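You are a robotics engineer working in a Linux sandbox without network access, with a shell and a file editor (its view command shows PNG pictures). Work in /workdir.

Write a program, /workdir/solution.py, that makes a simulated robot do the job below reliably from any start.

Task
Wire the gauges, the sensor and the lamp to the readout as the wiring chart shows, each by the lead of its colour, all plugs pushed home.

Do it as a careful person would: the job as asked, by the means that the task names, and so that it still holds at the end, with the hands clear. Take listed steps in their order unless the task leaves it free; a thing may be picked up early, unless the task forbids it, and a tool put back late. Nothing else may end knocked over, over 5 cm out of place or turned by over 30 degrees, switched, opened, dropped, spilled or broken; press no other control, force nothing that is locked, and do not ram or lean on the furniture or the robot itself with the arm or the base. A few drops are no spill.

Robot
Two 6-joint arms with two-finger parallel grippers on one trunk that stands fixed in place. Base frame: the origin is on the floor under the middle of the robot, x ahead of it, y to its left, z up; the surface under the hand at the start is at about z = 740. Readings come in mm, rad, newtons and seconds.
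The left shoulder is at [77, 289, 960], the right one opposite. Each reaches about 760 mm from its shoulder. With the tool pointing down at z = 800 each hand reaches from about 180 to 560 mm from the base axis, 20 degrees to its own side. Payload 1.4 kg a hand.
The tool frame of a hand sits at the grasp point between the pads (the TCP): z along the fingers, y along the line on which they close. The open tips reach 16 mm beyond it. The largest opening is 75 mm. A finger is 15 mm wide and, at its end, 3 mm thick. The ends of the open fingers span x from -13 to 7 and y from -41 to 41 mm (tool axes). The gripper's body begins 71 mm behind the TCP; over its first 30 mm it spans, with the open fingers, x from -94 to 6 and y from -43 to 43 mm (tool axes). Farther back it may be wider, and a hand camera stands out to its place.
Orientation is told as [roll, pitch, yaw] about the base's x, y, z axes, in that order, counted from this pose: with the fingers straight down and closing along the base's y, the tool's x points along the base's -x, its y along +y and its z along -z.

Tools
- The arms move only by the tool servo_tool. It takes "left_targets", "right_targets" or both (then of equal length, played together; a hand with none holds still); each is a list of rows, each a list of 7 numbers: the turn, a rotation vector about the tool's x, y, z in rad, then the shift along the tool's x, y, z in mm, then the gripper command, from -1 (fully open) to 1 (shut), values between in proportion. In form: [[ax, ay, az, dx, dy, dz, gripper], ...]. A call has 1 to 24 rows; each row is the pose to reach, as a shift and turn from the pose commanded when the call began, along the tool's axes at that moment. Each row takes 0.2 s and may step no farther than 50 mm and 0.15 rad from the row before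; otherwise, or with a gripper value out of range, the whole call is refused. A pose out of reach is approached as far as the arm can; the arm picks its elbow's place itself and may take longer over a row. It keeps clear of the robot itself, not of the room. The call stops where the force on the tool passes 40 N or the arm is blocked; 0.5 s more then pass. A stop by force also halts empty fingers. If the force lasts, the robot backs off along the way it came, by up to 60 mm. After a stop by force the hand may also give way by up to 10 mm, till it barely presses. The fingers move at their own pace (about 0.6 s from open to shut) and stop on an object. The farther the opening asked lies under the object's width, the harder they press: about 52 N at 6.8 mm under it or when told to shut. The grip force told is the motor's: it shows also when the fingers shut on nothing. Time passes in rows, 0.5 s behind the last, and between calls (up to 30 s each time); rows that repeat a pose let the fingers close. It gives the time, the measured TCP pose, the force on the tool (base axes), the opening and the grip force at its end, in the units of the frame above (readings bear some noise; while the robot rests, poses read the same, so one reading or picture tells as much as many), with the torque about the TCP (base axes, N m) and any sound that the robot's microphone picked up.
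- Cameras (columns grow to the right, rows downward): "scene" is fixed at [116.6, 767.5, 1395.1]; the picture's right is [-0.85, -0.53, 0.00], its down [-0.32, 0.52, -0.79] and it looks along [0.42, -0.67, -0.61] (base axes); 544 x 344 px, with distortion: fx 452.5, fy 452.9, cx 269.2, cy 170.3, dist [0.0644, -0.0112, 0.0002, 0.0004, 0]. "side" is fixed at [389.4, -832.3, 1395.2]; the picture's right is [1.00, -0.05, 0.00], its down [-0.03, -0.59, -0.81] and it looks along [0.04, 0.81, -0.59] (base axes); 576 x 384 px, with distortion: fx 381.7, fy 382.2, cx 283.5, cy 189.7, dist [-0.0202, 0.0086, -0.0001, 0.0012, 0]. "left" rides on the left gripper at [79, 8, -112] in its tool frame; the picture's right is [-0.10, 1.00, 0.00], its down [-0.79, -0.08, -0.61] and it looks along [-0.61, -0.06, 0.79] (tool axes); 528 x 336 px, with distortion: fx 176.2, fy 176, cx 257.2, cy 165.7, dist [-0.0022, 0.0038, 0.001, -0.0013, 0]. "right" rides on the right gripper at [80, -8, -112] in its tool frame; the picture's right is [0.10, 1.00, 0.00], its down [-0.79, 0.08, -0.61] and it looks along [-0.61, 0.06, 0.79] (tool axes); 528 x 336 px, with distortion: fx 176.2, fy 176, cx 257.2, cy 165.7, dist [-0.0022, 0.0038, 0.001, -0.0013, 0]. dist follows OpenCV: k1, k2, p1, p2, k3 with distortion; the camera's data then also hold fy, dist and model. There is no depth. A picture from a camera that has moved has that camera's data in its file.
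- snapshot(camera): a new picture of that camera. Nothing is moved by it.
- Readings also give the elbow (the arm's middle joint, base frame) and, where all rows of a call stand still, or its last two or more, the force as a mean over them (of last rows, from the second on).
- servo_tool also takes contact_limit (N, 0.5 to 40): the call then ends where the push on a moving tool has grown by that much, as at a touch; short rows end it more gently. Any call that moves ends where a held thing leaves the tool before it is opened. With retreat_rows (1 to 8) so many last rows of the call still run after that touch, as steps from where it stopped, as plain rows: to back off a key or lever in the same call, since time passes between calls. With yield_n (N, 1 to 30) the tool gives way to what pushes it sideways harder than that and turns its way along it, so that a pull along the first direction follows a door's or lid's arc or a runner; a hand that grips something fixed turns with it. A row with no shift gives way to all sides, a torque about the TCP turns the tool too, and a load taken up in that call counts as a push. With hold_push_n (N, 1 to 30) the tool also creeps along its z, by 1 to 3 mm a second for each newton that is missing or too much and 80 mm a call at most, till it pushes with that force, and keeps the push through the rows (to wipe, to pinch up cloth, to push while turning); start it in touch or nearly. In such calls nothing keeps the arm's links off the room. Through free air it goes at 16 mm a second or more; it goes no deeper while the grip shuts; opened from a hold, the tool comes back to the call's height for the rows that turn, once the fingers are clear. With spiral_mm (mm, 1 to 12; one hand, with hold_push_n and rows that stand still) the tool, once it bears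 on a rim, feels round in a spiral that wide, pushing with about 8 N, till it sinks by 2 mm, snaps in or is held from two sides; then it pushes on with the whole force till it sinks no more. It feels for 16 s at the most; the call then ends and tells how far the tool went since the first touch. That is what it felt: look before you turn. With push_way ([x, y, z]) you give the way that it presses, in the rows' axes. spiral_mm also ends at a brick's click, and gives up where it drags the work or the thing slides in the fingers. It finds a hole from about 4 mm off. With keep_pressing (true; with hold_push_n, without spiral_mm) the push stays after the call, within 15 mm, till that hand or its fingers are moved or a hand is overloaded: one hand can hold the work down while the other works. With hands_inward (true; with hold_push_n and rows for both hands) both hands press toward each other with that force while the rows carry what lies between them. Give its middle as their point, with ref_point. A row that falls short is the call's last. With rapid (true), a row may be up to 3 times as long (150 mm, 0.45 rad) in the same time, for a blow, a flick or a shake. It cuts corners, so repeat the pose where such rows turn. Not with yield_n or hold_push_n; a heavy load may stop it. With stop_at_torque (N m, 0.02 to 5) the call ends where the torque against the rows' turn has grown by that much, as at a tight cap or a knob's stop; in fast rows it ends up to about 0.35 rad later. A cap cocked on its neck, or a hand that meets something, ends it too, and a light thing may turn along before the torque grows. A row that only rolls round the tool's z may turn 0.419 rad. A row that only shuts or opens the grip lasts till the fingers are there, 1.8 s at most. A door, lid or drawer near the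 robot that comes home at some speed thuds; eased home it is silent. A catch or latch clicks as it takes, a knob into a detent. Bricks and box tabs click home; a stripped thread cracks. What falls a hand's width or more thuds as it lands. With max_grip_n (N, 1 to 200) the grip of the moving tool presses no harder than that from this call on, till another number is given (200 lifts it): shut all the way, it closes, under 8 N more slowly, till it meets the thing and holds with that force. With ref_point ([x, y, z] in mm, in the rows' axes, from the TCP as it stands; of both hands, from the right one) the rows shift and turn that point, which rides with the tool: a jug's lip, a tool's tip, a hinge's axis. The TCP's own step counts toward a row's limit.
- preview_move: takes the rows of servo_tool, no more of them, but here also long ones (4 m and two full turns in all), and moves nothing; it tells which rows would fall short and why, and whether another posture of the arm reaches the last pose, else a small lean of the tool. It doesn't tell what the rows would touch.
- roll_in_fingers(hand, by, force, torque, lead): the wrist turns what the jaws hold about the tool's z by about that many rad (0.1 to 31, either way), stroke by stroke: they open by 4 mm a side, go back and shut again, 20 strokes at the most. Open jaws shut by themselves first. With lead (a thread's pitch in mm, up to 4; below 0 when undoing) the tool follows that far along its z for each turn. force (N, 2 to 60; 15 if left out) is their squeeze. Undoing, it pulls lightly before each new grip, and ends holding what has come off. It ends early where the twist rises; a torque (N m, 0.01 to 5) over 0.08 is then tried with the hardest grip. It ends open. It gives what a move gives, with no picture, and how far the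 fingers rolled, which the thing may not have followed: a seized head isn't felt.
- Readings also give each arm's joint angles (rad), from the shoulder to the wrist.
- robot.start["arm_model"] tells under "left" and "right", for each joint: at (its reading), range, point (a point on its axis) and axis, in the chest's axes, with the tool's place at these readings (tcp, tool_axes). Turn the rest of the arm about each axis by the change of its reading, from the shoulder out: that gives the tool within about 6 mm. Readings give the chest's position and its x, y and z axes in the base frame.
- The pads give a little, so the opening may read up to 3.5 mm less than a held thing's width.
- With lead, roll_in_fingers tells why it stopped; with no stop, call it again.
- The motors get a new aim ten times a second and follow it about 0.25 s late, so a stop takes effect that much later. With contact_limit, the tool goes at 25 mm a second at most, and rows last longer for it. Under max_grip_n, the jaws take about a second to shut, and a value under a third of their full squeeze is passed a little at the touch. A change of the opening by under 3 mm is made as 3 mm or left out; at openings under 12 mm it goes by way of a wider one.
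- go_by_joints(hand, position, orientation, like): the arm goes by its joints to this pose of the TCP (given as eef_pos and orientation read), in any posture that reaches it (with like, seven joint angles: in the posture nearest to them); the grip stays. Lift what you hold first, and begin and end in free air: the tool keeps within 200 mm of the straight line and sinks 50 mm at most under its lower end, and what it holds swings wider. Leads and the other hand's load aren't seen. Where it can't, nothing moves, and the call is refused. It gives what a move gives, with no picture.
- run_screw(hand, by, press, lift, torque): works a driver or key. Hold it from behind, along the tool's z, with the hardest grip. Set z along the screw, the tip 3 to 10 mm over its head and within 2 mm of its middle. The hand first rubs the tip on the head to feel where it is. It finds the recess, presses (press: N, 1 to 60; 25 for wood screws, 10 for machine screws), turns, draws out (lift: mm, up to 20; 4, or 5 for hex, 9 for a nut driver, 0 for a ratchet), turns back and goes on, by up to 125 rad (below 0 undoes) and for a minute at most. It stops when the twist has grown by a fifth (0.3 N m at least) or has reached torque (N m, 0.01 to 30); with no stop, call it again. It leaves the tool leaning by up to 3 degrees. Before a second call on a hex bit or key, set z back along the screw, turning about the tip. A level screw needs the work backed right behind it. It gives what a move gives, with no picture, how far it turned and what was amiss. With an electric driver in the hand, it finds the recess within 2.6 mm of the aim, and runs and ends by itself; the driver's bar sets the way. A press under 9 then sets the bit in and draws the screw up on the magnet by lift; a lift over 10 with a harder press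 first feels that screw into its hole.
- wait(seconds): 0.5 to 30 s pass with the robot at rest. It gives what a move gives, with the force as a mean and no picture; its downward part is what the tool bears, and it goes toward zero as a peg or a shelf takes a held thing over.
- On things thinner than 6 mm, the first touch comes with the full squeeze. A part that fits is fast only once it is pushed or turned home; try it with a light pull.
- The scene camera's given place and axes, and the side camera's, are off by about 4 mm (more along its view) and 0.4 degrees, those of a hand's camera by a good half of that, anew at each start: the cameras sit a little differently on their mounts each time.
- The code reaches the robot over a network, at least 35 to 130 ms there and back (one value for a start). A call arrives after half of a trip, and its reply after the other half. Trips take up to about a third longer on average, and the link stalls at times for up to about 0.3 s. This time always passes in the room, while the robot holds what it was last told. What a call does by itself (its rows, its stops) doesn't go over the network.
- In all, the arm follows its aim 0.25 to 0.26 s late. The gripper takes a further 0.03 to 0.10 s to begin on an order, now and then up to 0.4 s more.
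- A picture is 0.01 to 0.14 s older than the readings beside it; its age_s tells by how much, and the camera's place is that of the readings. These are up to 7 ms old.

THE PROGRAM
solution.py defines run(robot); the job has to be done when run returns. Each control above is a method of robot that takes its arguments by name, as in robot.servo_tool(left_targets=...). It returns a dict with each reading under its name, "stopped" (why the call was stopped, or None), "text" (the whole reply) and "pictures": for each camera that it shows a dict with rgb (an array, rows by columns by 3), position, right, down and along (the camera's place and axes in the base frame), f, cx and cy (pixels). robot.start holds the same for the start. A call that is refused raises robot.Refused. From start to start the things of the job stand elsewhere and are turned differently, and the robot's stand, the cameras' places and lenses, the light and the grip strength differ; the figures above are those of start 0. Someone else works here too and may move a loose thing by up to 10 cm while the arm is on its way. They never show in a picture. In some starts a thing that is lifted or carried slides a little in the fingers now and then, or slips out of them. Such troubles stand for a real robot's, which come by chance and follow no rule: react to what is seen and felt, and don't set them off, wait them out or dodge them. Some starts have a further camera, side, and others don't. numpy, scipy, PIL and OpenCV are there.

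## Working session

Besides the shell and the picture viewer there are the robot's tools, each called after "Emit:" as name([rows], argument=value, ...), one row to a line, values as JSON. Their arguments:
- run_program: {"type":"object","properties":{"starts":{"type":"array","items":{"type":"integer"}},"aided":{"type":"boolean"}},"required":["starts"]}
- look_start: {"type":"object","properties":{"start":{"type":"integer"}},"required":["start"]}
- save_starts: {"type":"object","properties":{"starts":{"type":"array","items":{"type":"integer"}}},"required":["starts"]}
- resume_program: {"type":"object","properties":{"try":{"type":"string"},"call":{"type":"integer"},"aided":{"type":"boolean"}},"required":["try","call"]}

Start 0 reads:
t: 0.0
left_eef_pos: [320.3, 97.2, 970.2]
left_orientation: [0.002, -0.004, -0.001]
left_ft_force: [-0.1, 1.1, 0.8]
left_torque: [0.0, 0.0, 0.0]
left_gripper_width: 75.0
left_grip_force: 0.1
left_joint angles: [0.59, 0.36, 0.0, 1.436, 1.344, 1.574, 0.586]
left_elbow: [154.0, 237.0, 1207.1]
right_eef_pos: [247.7, -476.9, 969.2]
right_orientation: [-0.008, 0.002, -0.002]
right_ft_force: [0.1, -0.3, 0.9]
right_torque: [-0.02, -0.03, 0.01]
right_gripper_width: 75.0
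right_grip_force: 0.1
right_joint angles: [-0.649, 0.072, 0.0, 1.794, 1.272, 1.578, -0.648]
right_elbow: [90.9, -323.0, 1223.0]
chest position: [0.1, 0.0, 959.9]
chest axes: [[1.0, 0.0, 0.0], [0.0, 1.0, 0.0], [0.0, 0.0, 1.0]]
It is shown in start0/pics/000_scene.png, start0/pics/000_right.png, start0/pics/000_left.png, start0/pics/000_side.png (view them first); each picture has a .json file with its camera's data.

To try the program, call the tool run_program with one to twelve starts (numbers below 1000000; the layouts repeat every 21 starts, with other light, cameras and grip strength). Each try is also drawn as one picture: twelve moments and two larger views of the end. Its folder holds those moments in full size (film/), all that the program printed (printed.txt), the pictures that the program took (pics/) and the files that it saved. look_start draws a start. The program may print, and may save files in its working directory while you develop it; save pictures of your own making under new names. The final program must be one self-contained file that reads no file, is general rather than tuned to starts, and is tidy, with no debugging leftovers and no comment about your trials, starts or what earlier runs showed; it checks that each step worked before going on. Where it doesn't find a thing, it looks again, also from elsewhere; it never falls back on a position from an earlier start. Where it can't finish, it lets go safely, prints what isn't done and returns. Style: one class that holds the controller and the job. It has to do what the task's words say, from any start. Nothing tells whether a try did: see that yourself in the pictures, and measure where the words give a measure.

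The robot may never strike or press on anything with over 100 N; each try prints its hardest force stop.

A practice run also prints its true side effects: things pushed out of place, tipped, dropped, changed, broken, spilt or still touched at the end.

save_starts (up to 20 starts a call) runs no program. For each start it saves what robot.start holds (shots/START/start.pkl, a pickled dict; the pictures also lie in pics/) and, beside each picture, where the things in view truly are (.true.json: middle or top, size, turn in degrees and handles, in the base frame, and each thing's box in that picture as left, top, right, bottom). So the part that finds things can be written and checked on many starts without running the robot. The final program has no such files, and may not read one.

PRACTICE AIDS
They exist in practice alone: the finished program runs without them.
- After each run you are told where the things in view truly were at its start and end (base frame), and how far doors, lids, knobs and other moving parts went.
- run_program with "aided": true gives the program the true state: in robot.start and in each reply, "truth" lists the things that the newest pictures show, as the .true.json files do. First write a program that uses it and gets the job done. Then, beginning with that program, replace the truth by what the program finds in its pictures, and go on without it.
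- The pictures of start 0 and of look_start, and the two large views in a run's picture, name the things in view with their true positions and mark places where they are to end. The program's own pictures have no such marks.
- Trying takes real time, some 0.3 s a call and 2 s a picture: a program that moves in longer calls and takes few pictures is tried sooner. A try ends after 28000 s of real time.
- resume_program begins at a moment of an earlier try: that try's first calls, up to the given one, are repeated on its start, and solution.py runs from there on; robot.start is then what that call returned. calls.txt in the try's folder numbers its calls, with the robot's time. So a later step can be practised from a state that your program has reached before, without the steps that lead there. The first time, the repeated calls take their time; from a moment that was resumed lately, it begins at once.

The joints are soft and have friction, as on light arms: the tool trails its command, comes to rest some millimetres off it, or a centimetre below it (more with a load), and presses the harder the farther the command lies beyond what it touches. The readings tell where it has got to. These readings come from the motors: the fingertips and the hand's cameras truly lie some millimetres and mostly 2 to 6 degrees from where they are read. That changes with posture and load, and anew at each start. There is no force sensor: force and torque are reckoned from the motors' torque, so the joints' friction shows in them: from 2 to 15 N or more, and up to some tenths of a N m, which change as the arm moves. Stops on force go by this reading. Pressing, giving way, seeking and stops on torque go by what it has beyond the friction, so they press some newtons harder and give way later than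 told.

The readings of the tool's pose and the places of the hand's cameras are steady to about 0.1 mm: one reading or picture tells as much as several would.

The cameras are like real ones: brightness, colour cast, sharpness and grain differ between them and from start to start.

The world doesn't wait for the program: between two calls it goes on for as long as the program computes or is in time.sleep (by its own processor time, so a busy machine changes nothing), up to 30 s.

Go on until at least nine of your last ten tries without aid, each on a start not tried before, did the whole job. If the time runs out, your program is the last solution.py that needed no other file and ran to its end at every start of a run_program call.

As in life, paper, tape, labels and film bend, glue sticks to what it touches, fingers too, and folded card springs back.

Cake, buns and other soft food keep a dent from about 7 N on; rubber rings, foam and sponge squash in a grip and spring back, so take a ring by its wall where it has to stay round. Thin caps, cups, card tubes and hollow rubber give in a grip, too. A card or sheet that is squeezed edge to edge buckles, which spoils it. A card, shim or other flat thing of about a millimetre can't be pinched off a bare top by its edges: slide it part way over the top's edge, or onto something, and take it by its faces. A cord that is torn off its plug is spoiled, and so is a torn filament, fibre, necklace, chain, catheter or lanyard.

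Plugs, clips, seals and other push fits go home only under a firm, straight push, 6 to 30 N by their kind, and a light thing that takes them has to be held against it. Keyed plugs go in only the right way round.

```bash
cd /workdir; ls -laR . | head -50; cat start0/pics/*.json; nproc; free -g; python3 -c "import cv2, scipy, numpy; print(cv2.__version__, scipy.__version__, numpy.__version__)"; pip list 2>/dev/null
```

```text
.:
total 16
drwxr-xr-x  4 agent agent 4096 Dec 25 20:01 .
drwxr-xr-x 22 root  root  4096 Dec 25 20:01 ..
drwxr-xr-x  2 agent agent 4096 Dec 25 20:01 pics
drwxr-xr-x  3 agent agent 4096 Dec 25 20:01 start0

./pics:
total 8
drwxr-xr-x 2 agent agent 4096 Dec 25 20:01 .
drwxr-xr-x 4 agent agent 4096 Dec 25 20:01 ..

./start0:
total 12
drwxr-xr-x 3 agent agent 4096 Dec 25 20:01 .
drwxr-xr-x 4 agent agent 4096 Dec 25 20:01 ..
drwxr-xr-x 2 agent agent 4096 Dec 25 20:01 pics

./start0/pics:
total 1184
drwxr-xr-x 2 agent agent   4096 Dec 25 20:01 .
drwxr-xr-x 3 agent agent   4096 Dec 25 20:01 ..
-rw-r--r-- 1 agent agent    275 Jan  1  1970 000_left.json
-rw-r--r-- 1 agent agent 241174 Jan  1  1970 000_left.png
-rw-r--r-- 1 agent agent    276 Jan  1  1970 000_right.json
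-rw-r--r-- 1 agent agent 270225 Jan  1  1970 000_right.png
-rw-r--r-- 1 agent agent    275 Jan  1  1970 000_scene.json
-rw-r--r-- 1 agent agent 312686 Jan  1  1970 000_scene.png
-rw-r--r-- 1 agent agent    275 Jan  1  1970 000_side.json
-rw-r--r-- 1 agent agent 358869 Jan  1  1970 000_side.png
{"position": [239.9, 105.2, 1081.2], "right": [0.1016, 0.9948, 0.0029], "down": [0.7845, -0.0819, 0.6148], "along": [0.6118, -0.0602, -0.7887], "f": 176.2, "cx": 257.2, "cy": 165.7, "fy": 176.0, "dist": [-0.0022, 0.0038, 0.001, -0.0013, 0], "model": "radial", "age_s": 0.041}{"position": [167.7, -483.4, 1081.6], "right": [-0.0942, 0.9955, -0.0076], "down": [0.7873, 0.0791, 0.6115], "along": [0.6093, 0.0516, -0.7913], "f": 176.2, "cx": 257.2, "cy": 165.7, "fy": 176.0, "dist": [-0.0022, 0.0038, 0.001, -0.0013, 0], "model": "radial", "age_s": 0.026}{"position": [116.6, 767.5, 1395.1], "right": [-0.8503, -0.5263, 0.0], "down": [-0.3204, 0.5176, -0.7934], "along": [0.4175, -0.6746, -0.6088], "f": 452.5, "cx": 269.2, "cy": 170.3, "fy": 452.9, "dist": [0.0644, -0.0112, 0.0002, 0.0004, 0], "model": "radial", "age_s": 0.022}{"position": [389.4, -832.3, 1395.2], "right": [0.999, -0.0451, 0.0], "down": [-0.0267, -0.5911, -0.8061], "along": [0.0364, 0.8053, -0.5917], "f": 381.7, "cx": 283.5, "cy": 189.7, "fy": 382.2, "dist": [-0.0202, 0.0086, -0.0001, 0.0012, 0], "model": "radial", "age_s": 0.034}2
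               total        used        free      shared  buff/cache   available
Mem:               3           0           3           0           0           3
Swap:              0           0           0
4.12.0 1.16.1 2.3.5
```

View /workdir/start0/pics/000_scene.png

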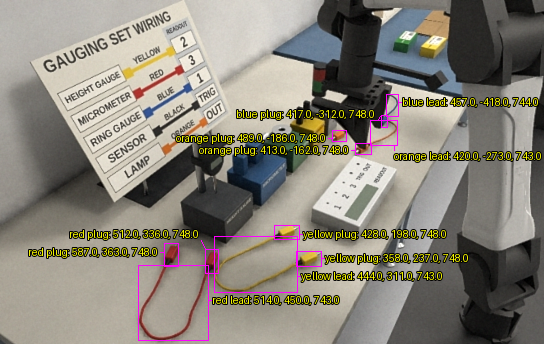

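View /workdir/start0/pics/000_right.png

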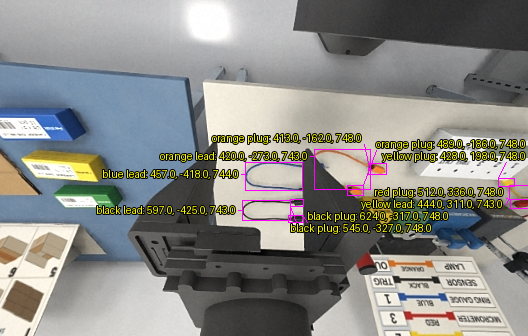

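View /workdir/start0/pics/000_left.png

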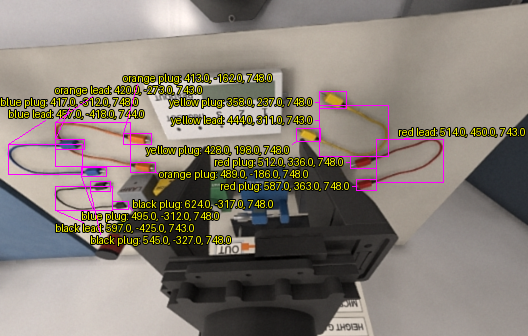

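View /workdir/start0/pics/000_side.png

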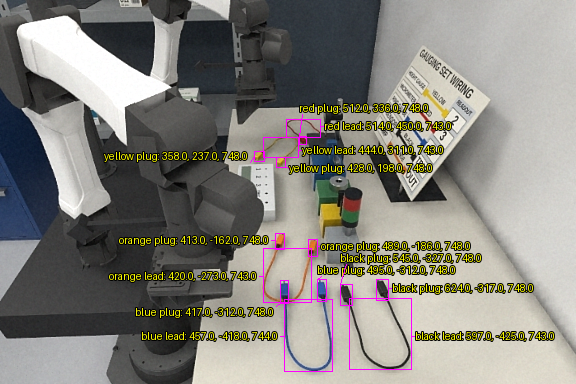

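Emit:
save_starts(starts=[0,1,2,3,4,5,6,7,8,9,10,11,12,13,14,15,16,17,18,19])

```text
shots/0: start.pkl, pics/000_scene.true.json, pics/000_right.true.json, pics/000_left.true.json, pics/000_side.true.json
shots/1: start.pkl, pics/000_scene.true.json, pics/000_right.true.json, pics/000_left.true.json, pics/000_side.true.json
shots/2: start.pkl, pics/000_scene.true.json, pics/000_right.true.json, pics/000_left.true.json, pics/000_side.true.json
shots/3: start.pkl, pics/000_scene.true.json, pics/000_right.true.json, pics/000_left.true.json, pics/000_side.true.json
shots/4: start.pkl, pics/000_scene.true.json, pics/000_right.true.json, pics/000_left.true.json, pics/000_side.true.json
shots/5: start.pkl, pics/000_scene.true.json, pics/000_right.true.json, pics/000_left.true.json, pics/000_side.true.json
shots/6: start.pkl, pics/000_scene.true.json, pics/000_right.true.json, pics/000_left.true.json, pics/000_side.true.json
shots/7: start.pkl, pics/000_scene.true.json, pics/000_right.true.json, pics/000_left.true.json, pics/000_side.true.json
shots/8: start.pkl, pics/000_scene.true.json, pics/000_right.true.json, pics/000_left.true.json, pics/000_side.true.json
shots/9: start.pkl, pics/000_scene.true.json, pics/000_right.true.json, pics/000_left.true.json, pics/000_side.true.json
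shots/10: start.pkl, pics/000_scene.true.json, pics/000_right.true.json, pics/000_left.true.json, pics/000_side.true.json
shots/11: start.pkl, pics/000_scene.true.json, pics/000_right.true.json, pics/000_left.true.json, pics/000_side.true.json
shots/12: start.pkl, pics/000_scene.true.json, pics/000_right.true.json, pics/000_left.true.json, pics/000_side.true.json
shots/13: start.pkl, pics/000_scene.true.json, pics/000_right.true.json, pics/000_left.true.json, pics/000_side.true.json
shots/14: start.pkl, pics/000_scene.true.json, pics/000_right.true.json, pics/000_left.true.json, pics/000_side.true.json
shots/15: start.pkl, pics/000_scene.true.json, pics/000_right.true.json, pics/000_left.true.json, pics/000_side.true.json
shots/16: start.pkl, pics/000_scene.true.json, pics/000_right.true.json, pics/000_left.true.json, pics/000_side.true.json
shots/17: start.pkl, pics/000_scene.true.json, pics/000_right.true.json, pics/000_left.true.json, pics/000_side.true.json
shots/18: start.pkl, pics/000_scene.true.json, pics/000_right.true.json, pics/000_left.true.json, pics/000_side.true.json
shots/19: start.pkl, pics/000_scene.true.json, pics/000_right.true.json, pics/000_left.true.json, pics/000_side.true.json
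```

Emit:
save_starts(starts=[20,21,22,23,24,25,26,27,28,29,30,31,32,33,34,35,36,37,38,39])

```text
shots/20: start.pkl, pics/000_scene.true.json, pics/000_right.true.json, pics/000_left.true.json, pics/000_side.true.json
shots/21: start.pkl, pics/000_scene.true.json, pics/000_right.true.json, pics/000_left.true.json, pics/000_side.true.json
shots/22: start.pkl, pics/000_scene.true.json, pics/000_right.true.json, pics/000_left.true.json, pics/000_side.true.json
shots/23: start.pkl, pics/000_scene.true.json, pics/000_right.true.json, pics/000_left.true.json, pics/000_side.true.json
shots/24: start.pkl, pics/000_scene.true.json, pics/000_right.true.json, pics/000_left.true.json, pics/000_side.true.json
shots/25: start.pkl, pics/000_scene.true.json, pics/000_right.true.json, pics/000_left.true.json, pics/000_side.true.json
shots/26: start.pkl, pics/000_scene.true.json, pics/000_right.true.json, pics/000_left.true.json, pics/000_side.true.json
shots/27: start.pkl, pics/000_scene.true.json, pics/000_right.true.json, pics/000_left.true.json, pics/000_side.true.json
shots/28: start.pkl, pics/000_scene.true.json, pics/000_right.true.json, pics/000_left.true.json, pics/000_side.true.json
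shots/29: start.pkl, pics/000_scene.true.json, pics/000_right.true.json, pics/000_left.true.json, pics/000_side.true.json
shots/30: start.pkl, pics/000_scene.true.json, pics/000_right.true.json, pics/000_left.true.json, pics/000_side.true.json
shots/31: start.pkl, pics/000_scene.true.json, pics/000_right.true.json, pics/000_left.true.json, pics/000_side.true.json
shots/32: start.pkl, pics/000_scene.true.json, pics/000_right.true.json, pics/000_left.true.json, pics/000_side.true.json
shots/33: start.pkl, pics/000_scene.true.json, pics/000_right.true.json, pics/000_left.true.json, pics/000_side.true.json
shots/34: start.pkl, pics/000_scene.true.json, pics/000_right.true.json, pics/000_left.true.json, pics/000_side.true.json
shots/35: start.pkl, pics/000_scene.true.json, pics/000_right.true.json, pics/000_left.true.json, pics/000_side.true.json
shots/36: start.pkl, pics/000_scene.true.json, pics/000_right.true.json, pics/000_left.true.json, pics/000_side.true.json
shots/37: start.pkl, pics/000_scene.true.json, pics/000_right.true.json, pics/000_left.true.json, pics/000_side.true.json
shots/38: start.pkl, pics/000_scene.true.json, pics/000_right.true.json, pics/000_left.true.json, pics/000_side.true.json
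shots/39: start.pkl, pics/000_scene.true.json, pics/000_right.true.json, pics/000_left.true.json, pics/000_side.true.json
```

```bash
cd /workdir; ls -R shots/0; cat shots/0/pics/000_scene.true.json; echo; python3 -c "
import pickle
d=pickle.load(open('shots/0/start.pkl','rb'))
for k,v in d.items():
    if k=='pictures':
        for c,p in v.items(): print(c,{a:(b if a!='rgb' else b.shape) for a,b in p.items()})
    else: print(k,':',v)
"
```

```text
shots/0:
pics
start.pkl

shots/0/pics:
000_left.json
000_left.png
000_left.true.json
000_right.json
000_right.png
000_right.true.json
000_scene.json
000_scene.png
000_scene.true.json
000_side.json
000_side.png
000_side.true.json
{"time_s": 0.0, "things": [{"name": "yellow lead", "centre": [444.0, 311.0, 743.0], "corners": [[371.0, 260.0, 748.0], [441.0, 222.0, 748.0], [490.0, 355.0, 742.0], [446.0, 371.0, 742.0]], "top_z": 748.0, "box": [214, 236, 297, 292]}, {"name": "yellow plug", "centre": [428.0, 198.0, 748.0], "size": [16.0, 16.0, 58.0], "yaw": 58.0, "tilt": 90, "foot_top_z": [740.0, 756.0], "box": [274, 225, 299, 239]}, {"name": "yellow plug", "centre": [358.0, 237.0, 748.0], "size": [16.0, 16.0, 58.0], "yaw": 76.0, "tilt": 90, "foot_top_z": [740.0, 756.0], "box": [296, 251, 321, 266]}, {"name": "red lead", "centre": [514.0, 450.0, 743.0], "corners": [[465.0, 483.0, 742.0], [503.0, 362.0, 748.0], [578.0, 389.0, 748.0], [529.0, 503.0, 742.0]], "top_z": 748.0, "box": [138, 265, 208, 340]}, {"name": "red plug", "centre": [587.0, 363.0, 748.0], "size": [16.0, 16.0, 58.0], "yaw": 105.0, "tilt": 90, "foot_top_z": [740.0, 756.0], "box": [164, 243, 178, 266]}, {"name": "red plug", "centre": [512.0, 336.0, 748.0], "size": [16.0, 16.0, 58.0], "yaw": 125.0, "tilt": 90, "foot_top_z": [740.0, 756.0], "box": [205, 249, 218, 273]},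 {"name": "blue lead", "centre": [457.0, -418.0, 744.0], "corners": [[417.0, -339.0, 749.0], [433.0, -469.0, 742.0], [486.0, -473.0, 742.0], [495.0, -339.0, 748.0]], "top_z": 749.0, "box": [386, 94, 398, 116]}, {"name": "blue plug", "centre": [495.0, -312.0, 748.0], "size": [16.0, 16.0, 58.0], "yaw": 138.0, "tilt": 90, "foot_top_z": [740.0, 756.0]}, {"name": "blue plug", "centre": [417.0, -312.0, 748.0], "size": [16.0, 16.0, 58.0], "yaw": -90.0, "tilt": 89, "foot_top_z": [740.0, 757.0], "box": [381, 115, 387, 127]}, {"name": "black lead", "centre": [597.0, -425.0, 743.0], "corners": [[548.0, -351.0, 748.0], [574.0, -478.0, 742.0], [633.0, -470.0, 742.0], [627.0, -341.0, 748.0]], "top_z": 748.0}, {"name": "black plug", "centre": [624.0, -317.0, 748.0], "size": [16.0, 16.0, 54.0], "yaw": 95.0, "tilt": 90, "foot_top_z": [740.0, 756.0]}, {"name": "black plug", "centre": [545.0, -327.0, 748.0], "size": [16.0, 16.0, 54.0], "yaw": 89.0, "tilt": 90, "foot_top_z": [740.0, 756.0]}, {"name": "orange lead", "centre": [420.0, -273.0, 743.0], "corners": [[375.0, -311.0, 742.0], [434.0, -331.0, 742.0], [482.0, -210.0, 748.0], [405.0, -185.0, 748.0]], "top_z": 748.0, "box": [370, 120, 397, 145]}, {"name": "orange plug", "centre": [489.0, -186.0, 748.0], "size": [16.0, 16.0, 54.0], "yaw": 74.0, "tilt": 90, "foot_top_z": [740.0, 756.0], "box": [332, 130, 346, 141]}, {"name": "orange plug", "centre": [413.0, -162.0, 748.0], "size": [16.0, 16.0, 54.0], "yaw": 79.0, "tilt": 90, "foot_top_z": [740.0, 756.0], "box": [355, 143, 371, 154]}]}
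stopped : None
text : t: 0.0
left_eef_pos: [320.3, 97.2, 970.2]
left_orientation: [0.002, -0.004, -0.001]
left_ft_force: [-0.1, 1.1, 0.8]
left_torque: [0.0, 0.0, 0.0]
left_gripper_width: 75.0
left_grip_force: 0.1
left_joint angles: [0.59, 0.36, 0.0, 1.436, 1.344, 1.574, 0.586]
left_elbow: [154.0, 237.0, 1207.1]
right_eef_pos: [247.7, -476.9, 969.2]
right_orientation: [-0.008, 0.002, -0.002]
right_ft_force: [0.1, -0.3, 0.9]
right_torque: [-0.02, -0.03, 0.01]
right_gripper_width: 75.0
right_grip_force: 0.1
right_joint angles: [-0.649, 0.072, 0.0, 1.794, 1.272, 1.578, -0.648]
right_elbow: [90.9, -323.0, 1223.0]
chest position: [0.1, 0.0, 959.9]
chest axes: [[1.0, 0.0, 0.0], [0.0, 1.0, 0.0], [0.0, 0.0, 1.0]]
t : 0.0
left_eef_pos : [320.3, 97.2, 970.2]
left_orientation : [0.002, -0.004, -0.001]
left_ft_force : [-0.1, 1.1, 0.8]
left_torque : [0.0, 0.0, 0.0]
left_gripper_width : 75.0
left_grip_force : 0.1
left_joint angles : [0.59, 0.36, 0.0, 1.436, 1.344, 1.574, 0.586]
left_elbow : [154.0, 237.0, 1207.1]
right_eef_pos : [247.7, -476.9, 969.2]
right_orientation : [-0.008, 0.002, -0.002]
right_ft_force : [0.1, -0.3, 0.9]
right_torque : [-0.02, -0.03, 0.01]
right_gripper_width : 75.0
right_grip_force : 0.1
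right_joint angles : [-0.649, 0.072, 0.0, 1.794, 1.272, 1.578, -0.648]
right_elbow : [90.9, -323.0, 1223.0]
chest position : [0.1, 0.0, 959.9]
chest axes : [[1.0, 0.0, 0.0], [0.0, 1.0, 0.0], [0.0, 0.0, 1.0]]
scene {'position': array([ 116.6,  767.5, 1395.1]), 'right': array([-0.8503, -0.5263,  0.    ]), 'down': array([-0.3204,  0.5176, -0.7934]), 'along': array([ 0.4175, -0.6746, -0.6088]), 'f': 452.5, 'cx': 269.2, 'cy': 170.3, 'fy': 452.9, 'dist': array([ 0.0644, -0.0112,  0.0002,  0.0004,  0.    ]), 'model': 'radial', 'age_s': 0.022, 'rgb': (344, 544, 3)}
right {'position': array([ 167.7, -483.4, 1081.6]), 'right': array([-0.0942,  0.9955, -0.0076]), 'down': array([0.7873, 0.0791, 0.6115]), 'along': array([ 0.6093,  0.0516, -0.7913]), 'f': 176.2, 'cx': 257.2, 'cy': 165.7, 'fy': 176.0, 'dist': array([-0.0022,  0.0038,  0.001 , -0.0013,  0.    ]), 'model': 'radial', 'age_s': 0.026, 'rgb': (336, 528, 3)}
left {'position': array([ 239.9,  105.2, 1081.2]), 'right': array([0.1016, 0.9948, 0.0029]), 'down': array([ 0.7845, -0.0819,  0.6148]), 'along': array([ 0.6118, -0.0602, -0.7887]), 'f': 176.2, 'cx': 257.2, 'cy': 165.7, 'fy': 176.0, 'dist': array([-0.0022,  0.0038,  0.001 , -0.0013,  0.    ]), 'model': 'radial', 'age_s': 0.041, 'rgb': (336, 528, 3)}
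side {'position': array([ 389.4, -832.3, 1395.2]), 'right': array([ 0.999 , -0.0451,  0.    ]), 'down': array([-0.0267, -0.5911, -0.8061]), 'along': array([ 0.0364,  0.8053, -0.5917]), 'f': 381.7, 'cx': 283.5, 'cy': 189.7, 'fy': 382.2, 'dist': array([-0.0202,  0.0086, -0.0001,  0.0012,  0.    ]), 'model': 'radial', 'age_s': 0.034, 'rgb': (384, 576, 3)}
arm_model : {'left': {'at': [0.58922, 0.35989, 0.0, 1.4371, 1.34321, 1.57394, 0.58713], 'range': [[-2.58309, 3.01942], [-1.53589, 2.05949], [0.0, 0.0], [0.03491, 3.05433], [-1.53589, 1.53589], [0.03491, 3.10669], [-2.05949, 2.05949]], 'point': [[60.0, 300.0, -40.9], [76.6, 288.9, 0.0], [76.6, 288.9, 0.0], [153.9, 237.2, 247.1], [363.6, 97.0, 250.6], [396.5, 75.1, 176.6], [363.8, 97.1, 141.3]], 'axis': [[0.0, 0.0, -1.0], [0.5557, 0.8314, 0.0], [0.0, 0.0, 0.0], [0.5557, 0.8314, 0.0], [0.5557, 0.8314, 0.0], [0.8314, -0.5557, 0.0014], [-0.0029, -0.0018, 1.0]], 'slides': [False, False, False, False, False, False, False], 'tcp': [320.2, 97.4, 10.2], 'tool_axes': [[-1.0, 0.0022, -0.0029], [0.0022, 1.0, 0.0018], [0.0029, 0.0018, -1.0]]}, 'right': {'at': [-0.64856, 0.07156, 0.0, 1.7942, 1.272, 1.57795, -0.64717], 'range': [[-2.58309, 3.01942], [-1.53589, 2.05949], [0.0, 0.0], [0.03491, 3.05433], [-1.53589, 1.53589], [0.03491, 3.10669], [-2.05949, 2.05949]], 'point': [[60.0, -300.0, -40.9], [76.0, -312.1, 0.0], [76.0, -312.1, 0.0], [91.0, -323.5, 263.3], [291.7, -475.6, 249.5], [323.4, -499.6, 175.7], [291.9, -476.0, 140.2]], 'axis': [[0.0, 0.0, 1.0], [0.604, 0.797, 0.0], [0.0, 0.0, 0.0], [0.604, 0.797, 0.0], [0.604, 0.797, 0.0], [-0.797, 0.604, -0.0038], [-0.0013, -0.008, -1.0]], 'slides': [False, False, False, False, False, False, False], 'tcp': [247.7, -477.0, 9.3], 'tool_axes': [[-1.0, 0.0013, 0.0013], [0.0013, 1.0, -0.008], [-0.0013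, -0.008, -1.0]]}}
```

```bash
cd /workdir; mkdir -p v; cat > util.py <<'E'
import cv2, numpy as np, pickle, json, glob
def load(s):
    return pickle.load(open(f'/workdir/shots/{s}/start.pkl','rb'))
def save(name, rgb, scale=1):
    if scale!=1: rgb=cv2.resize(rgb,None,fx=scale,fy=scale,interpolation=cv2.INTER_CUBIC)
    cv2.imwrite(f'/workdir/v/{name}.png', rgb[...,::-1] if rgb.ndim==3 else rgb)
def grid(ims, cols):
    h=max(i.shape[0] for i in ims); w=max(i.shape[1] for i in ims)
    rows=(len(ims)+cols-1)//cols
    out=np.zeros((rows*h,cols*w,3),np.uint8)
    for k,i in enumerate(ims):
        if i.ndim==2: i=np.dstack([i]*3)
        r,c=divmod(k,cols); out[r*h:r*h+i.shape[0],c*w:c*w+i.shape[1]]=i
    return out
def lab(im,t):
    im=np.ascontiguousarray(im).copy(); cv2.putText(im,str(t),(3,14),cv2.FONT_HERSHEY_SIMPLEX,0.5,(255,0,255),1,cv2.LINE_AA); return im
E
python3 -c "
from util import *
d=load(0)
save('s0',d['pictures']['scene']['rgb'],3)
save('sd0',d['pictures']['side']['rgb'],3)
save('l0',d['pictures']['left']['rgb'],3)
save('g1',grid([lab(load(s)['pictures']['scene']['rgb'],s) for s in range(12)],3))
save('g2',grid([lab(load(s)['pictures']['scene']['rgb'],s) for s in range(12,24)],3))
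for s in range(40):
    d=load(s); print(s,list(d['pictures']),d['left_eef_pos'],d['right_eef_pos'],d['pictures']['scene']['position'],d['pictures']['scene']['f'],d['pictures']['left']['f'],d['pictures']['left']['rgb'].shape,d['chest position'])
"
```

```text
0 ['scene', 'right', 'left', 'side'] [320.3, 97.2, 970.2] [247.7, -476.9, 969.2] [ 116.6  767.5 1395.1] 452.5 176.2 (336, 528, 3) [0.1, 0.0, 959.9]
1 ['scene', 'right', 'left', 'side'] [309.0, 375.2, 969.7] [324.4, -293.8, 970.1] [-105.9  303.  1631.5] 451.9 176.2 (336, 528, 3) [-0.0, -0.1, 959.8]
2 ['scene', 'right', 'left', 'side'] [271.7, -8.1, 970.5] [256.2, -299.5, 1025.8] [ -81.  -918.  1215.4] 457.2 176.2 (336, 528, 3) [-0.1, -0.0, 960.1]
3 ['scene', 'right', 'left', 'side'] [295.9, 404.5, 968.3] [295.5, -262.4, 970.2] [ 766.9  601.5 1599.1] 326.7 176.2 (336, 528, 3) [-0.1, 0.1, 960.1]
4 ['scene', 'right', 'left', 'side'] [269.3, 47.9, 970.3] [321.8, -228.9, 970.1] [  30.4 -780.9 1488.5] 369.0 176.2 (336, 528, 3) [0.1, -0.2, 960.0]
5 ['scene', 'right', 'left', 'side'] [294.8, 403.4, 968.3] [212.8, -510.7, 970.3] [ 283.  -675.9 1675.8] 298.2 176.2 (336, 528, 3) [-0.0, 0.1, 959.9]
6 ['scene', 'right', 'left', 'side'] [284.9, 426.5, 967.5] [285.8, -172.8, 1027.3] [ 130.6  397.7 1732.2] 385.1 176.2 (336, 528, 3) [0.0, -0.1, 960.1]
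7 ['scene', 'right', 'left', 'side'] [266.2, 61.9, 970.5] [227.0, -495.4, 1018.1] [  79.3 -917.3 1090.1] 448.8 176.2 (336, 528, 3) [-0.0, -0.1, 960.0]
8 ['scene', 'right', 'left', 'side'] [269.6, 49.1, 970.2] [315.9, -237.2, 999.3] [ 582.2  617.4 1615.1] 290.0 176.2 (336, 528, 3) [0.1, -0.0, 960.1]
9 ['scene', 'right', 'left', 'side'] [321.9, 92.4, 970.2] [301.8, -143.5, 970.3] [ 158.2  671.4 1604.5] 303.2 176.2 (336, 528, 3) [-0.2, 0.0, 960.0]
10 ['scene', 'right', 'left', 'side'] [272.0, 26.4, 970.2] [206.2, -514.1, 969.8] [ 208.1   24.8 1907.7] 376.4 176.2 (336, 528, 3) [0.0, 0.0, 959.9]
11 ['scene', 'right', 'left', 'side'] [269.1, 53.8, 970.3] [365.0, -236.3, 970.5] [ 504.1  790.2 1432.8] 313.0 176.2 (336, 528, 3) [0.0, 0.1, 960.1]
12 ['scene', 'right', 'left', 'side'] [306.3, 132.5, 1008.0] [266.8, -456.7, 969.0] [ 568.8 -717.5 2041.6] 397.9 176.2 (336, 528, 3) [-0.2, -0.1, 960.0]
13 ['scene', 'right', 'left', 'side'] [296.7, 404.8, 968.1] [323.9, -226.2, 1012.6] [ 473.1  576.1 1653.4] 293.9 176.2 (336, 528, 3) [0.0, -0.1, 960.1]
14 ['scene', 'right', 'left', 'side'] [311.8, 119.6, 970.1] [247.6, -476.7, 969.3] [  19.1  832.3 1329.4] 424.5 176.2 (336, 528, 3) [0.1, -0.1, 960.0]
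15 ['scene', 'right', 'left', 'side'] [285.2, 425.9, 1000.6] [231.8, -496.5, 970.1] [ 307.5 -820.8 1478.2] 324.7 176.2 (336, 528, 3) [-0.1, -0.1, 960.0]
16 ['scene', 'right', 'left', 'side'] [271.3, 38.3, 970.1] [231.0, -497.0, 970.4] [ 161.4  615.4 1641. ] 337.4 176.2 (336, 528, 3) [0.1, -0.1, 960.1]
17 ['scene', 'right', 'left', 'side'] [307.1, 132.7, 992.4] [303.6, -138.1, 1015.6] [-111.7  788.  1302.1] 457.2 176.2 (336, 528, 3) [0.1, 0.1, 960.2]
18 ['scene', 'right', 'left', 'side'] [297.2, 152.4, 970.2] [264.7, -453.2, 1019.4] [-145.4  785.6 1228. ] 454.9 176.2 (336, 528, 3) [-0.0, 0.0, 960.2]
19 ['scene', 'right', 'left', 'side'] [272.5, -29.2, 970.4] [276.3, -336.1, 1015.9] [ -75.3 -869.2 1420. ] 409.7 176.2 (336, 528, 3) [-0.1, 0.0, 959.9]
20 ['scene', 'right', 'left', 'side'] [264.1, 70.1, 993.3] [284.2, -175.1, 1029.0] [ -57.7  771.6 1318.9] 457.2 176.2 (336, 528, 3) [0.1, 0.0, 960.0]
21 ['scene', 'right', 'left', 'side'] [313.9, 116.1, 970.2] [248.3, -478.3, 1000.8] [ 540.4 -674.1 1591.7] 291.3 176.2 (336, 528, 3) [0.1, -0.1, 960.1]
22 ['scene', 'right', 'left', 'side'] [308.5, 374.7, 969.7] [342.4, -377.9, 970.3] [ -88.   220.  1686.5] 433.8 176.2 (336, 528, 3) [0.1, -0.1, 960.0]
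23 ['scene', 'right', 'left', 'side'] [308.5, 374.9, 968.9] [289.2, -268.0, 1008.0] [  69.8 -995.1 1175.4] 457.2 176.2 (336, 528, 3) [0.1, 0.0, 960.0]
24 ['scene', 'right', 'left', 'side'] [296.2, 404.3, 968.5] [212.2, -512.1, 1028.3] [ 331.8 -779.8 1613.3] 327.9 176.2 (336, 528, 3) [-0.1, -0.2, 960.2]
25 ['scene', 'right', 'left', 'side'] [271.5, 33.9, 970.1] [206.5, -515.5, 996.0] [ 104.   -49.1 2213.9] 457.2 176.2 (336, 528, 3) [-0.1, 0.0, 959.9]
26 ['scene', 'right', 'left', 'side'] [297.1, 404.7, 968.7] [212.2, -510.3, 970.2] [ 264.9 -666.3 1679.4] 303.0 176.2 (336, 528, 3) [-0.2, -0.1, 960.0]
27 ['scene', 'right', 'left', 'side'] [285.1, 426.3, 967.5] [232.7, -496.9, 970.0] [ 211.6 -640.5 1660.3] 336.0 176.2 (336, 528, 3) [0.1, 0.1, 960.0]
28 ['scene', 'right', 'left', 'side'] [270.7, 41.2, 991.8] [228.1, -498.6, 969.5] [ 306.5 -685.7 1613.5] 290.0 176.2 (336, 528, 3) [-0.0, -0.1, 960.0]
29 ['scene', 'right', 'left', 'side'] [268.7, 49.4, 970.5] [227.3, -497.8, 970.1] [ -75.4  734.1 1226.6] 457.2 176.2 (336, 528, 3) [-0.0, 0.0, 960.0]
30 ['scene', 'right', 'left', 'side'] [321.6, 90.0, 970.3] [298.1, -150.0, 970.4] [ -87.9  720.2 1403.6] 457.2 176.2 (336, 528, 3) [-0.1, 0.0, 959.9]
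31 ['scene', 'right', 'left', 'side'] [271.7, 35.8, 970.0] [280.8, -277.4, 1026.9] [ -80.8 -865.4 1271.8] 457.2 176.2 (336, 528, 3) [0.1, 0.0, 959.9]
32 ['scene', 'right', 'left', 'side'] [322.6, 89.1, 970.1] [321.4, -229.4, 970.2] [   5.8 -838.6 1292.4] 446.8 176.2 (336, 528, 3) [-0.1, -0.1, 960.2]
33 ['scene', 'right', 'left', 'side'] [313.2, 116.4, 970.2] [267.4, -457.3, 968.9] [ 513.6 -734.4 1560.7] 314.9 176.2 (336, 528, 3) [0.1, 0.3, 959.9]
34 ['scene', 'right', 'left', 'side'] [297.2, 405.1, 968.2] [287.7, -271.2, 970.0] [  621.3 -1018.2  1803.8] 410.5 176.2 (336, 528, 3) [0.2, -0.1, 959.9]
35 ['scene', 'right', 'left', 'side'] [319.7, 97.5, 970.4] [247.6, -477.0, 969.4] [  45.4  866.2 1278.1] 436.4 176.2 (336, 528, 3) [0.1, -0.1, 960.1]
36 ['scene', 'right', 'left', 'side'] [267.0, 57.0, 970.1] [326.1, -222.4, 970.1] [  27.8  735.8 1220.2] 438.6 176.2 (336, 528, 3) [0.1, 0.1, 959.9]
37 ['scene', 'right', 'left', 'side'] [284.4, 425.3, 968.4] [230.7, -493.8, 1025.8] [ 396.1  810.7 1468.7] 321.9 176.2 (336, 528, 3) [0.0, -0.1, 960.0]
38 ['scene', 'right', 'left', 'side'] [295.4, 162.4, 1021.9] [264.8, -453.7, 1001.4] [   2.2  771.  1462.3] 457.2 176.2 (336, 528, 3) [-0.1, -0.0, 960.0]
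39 ['scene', 'right', 'left', 'side'] [313.4, 113.2, 970.3] [265.8, -454.9, 969.8] [ -37.7  839.7 1252.3] 457.2 176.2 (336, 528, 3) [0.1, 0.2, 960.1]
```

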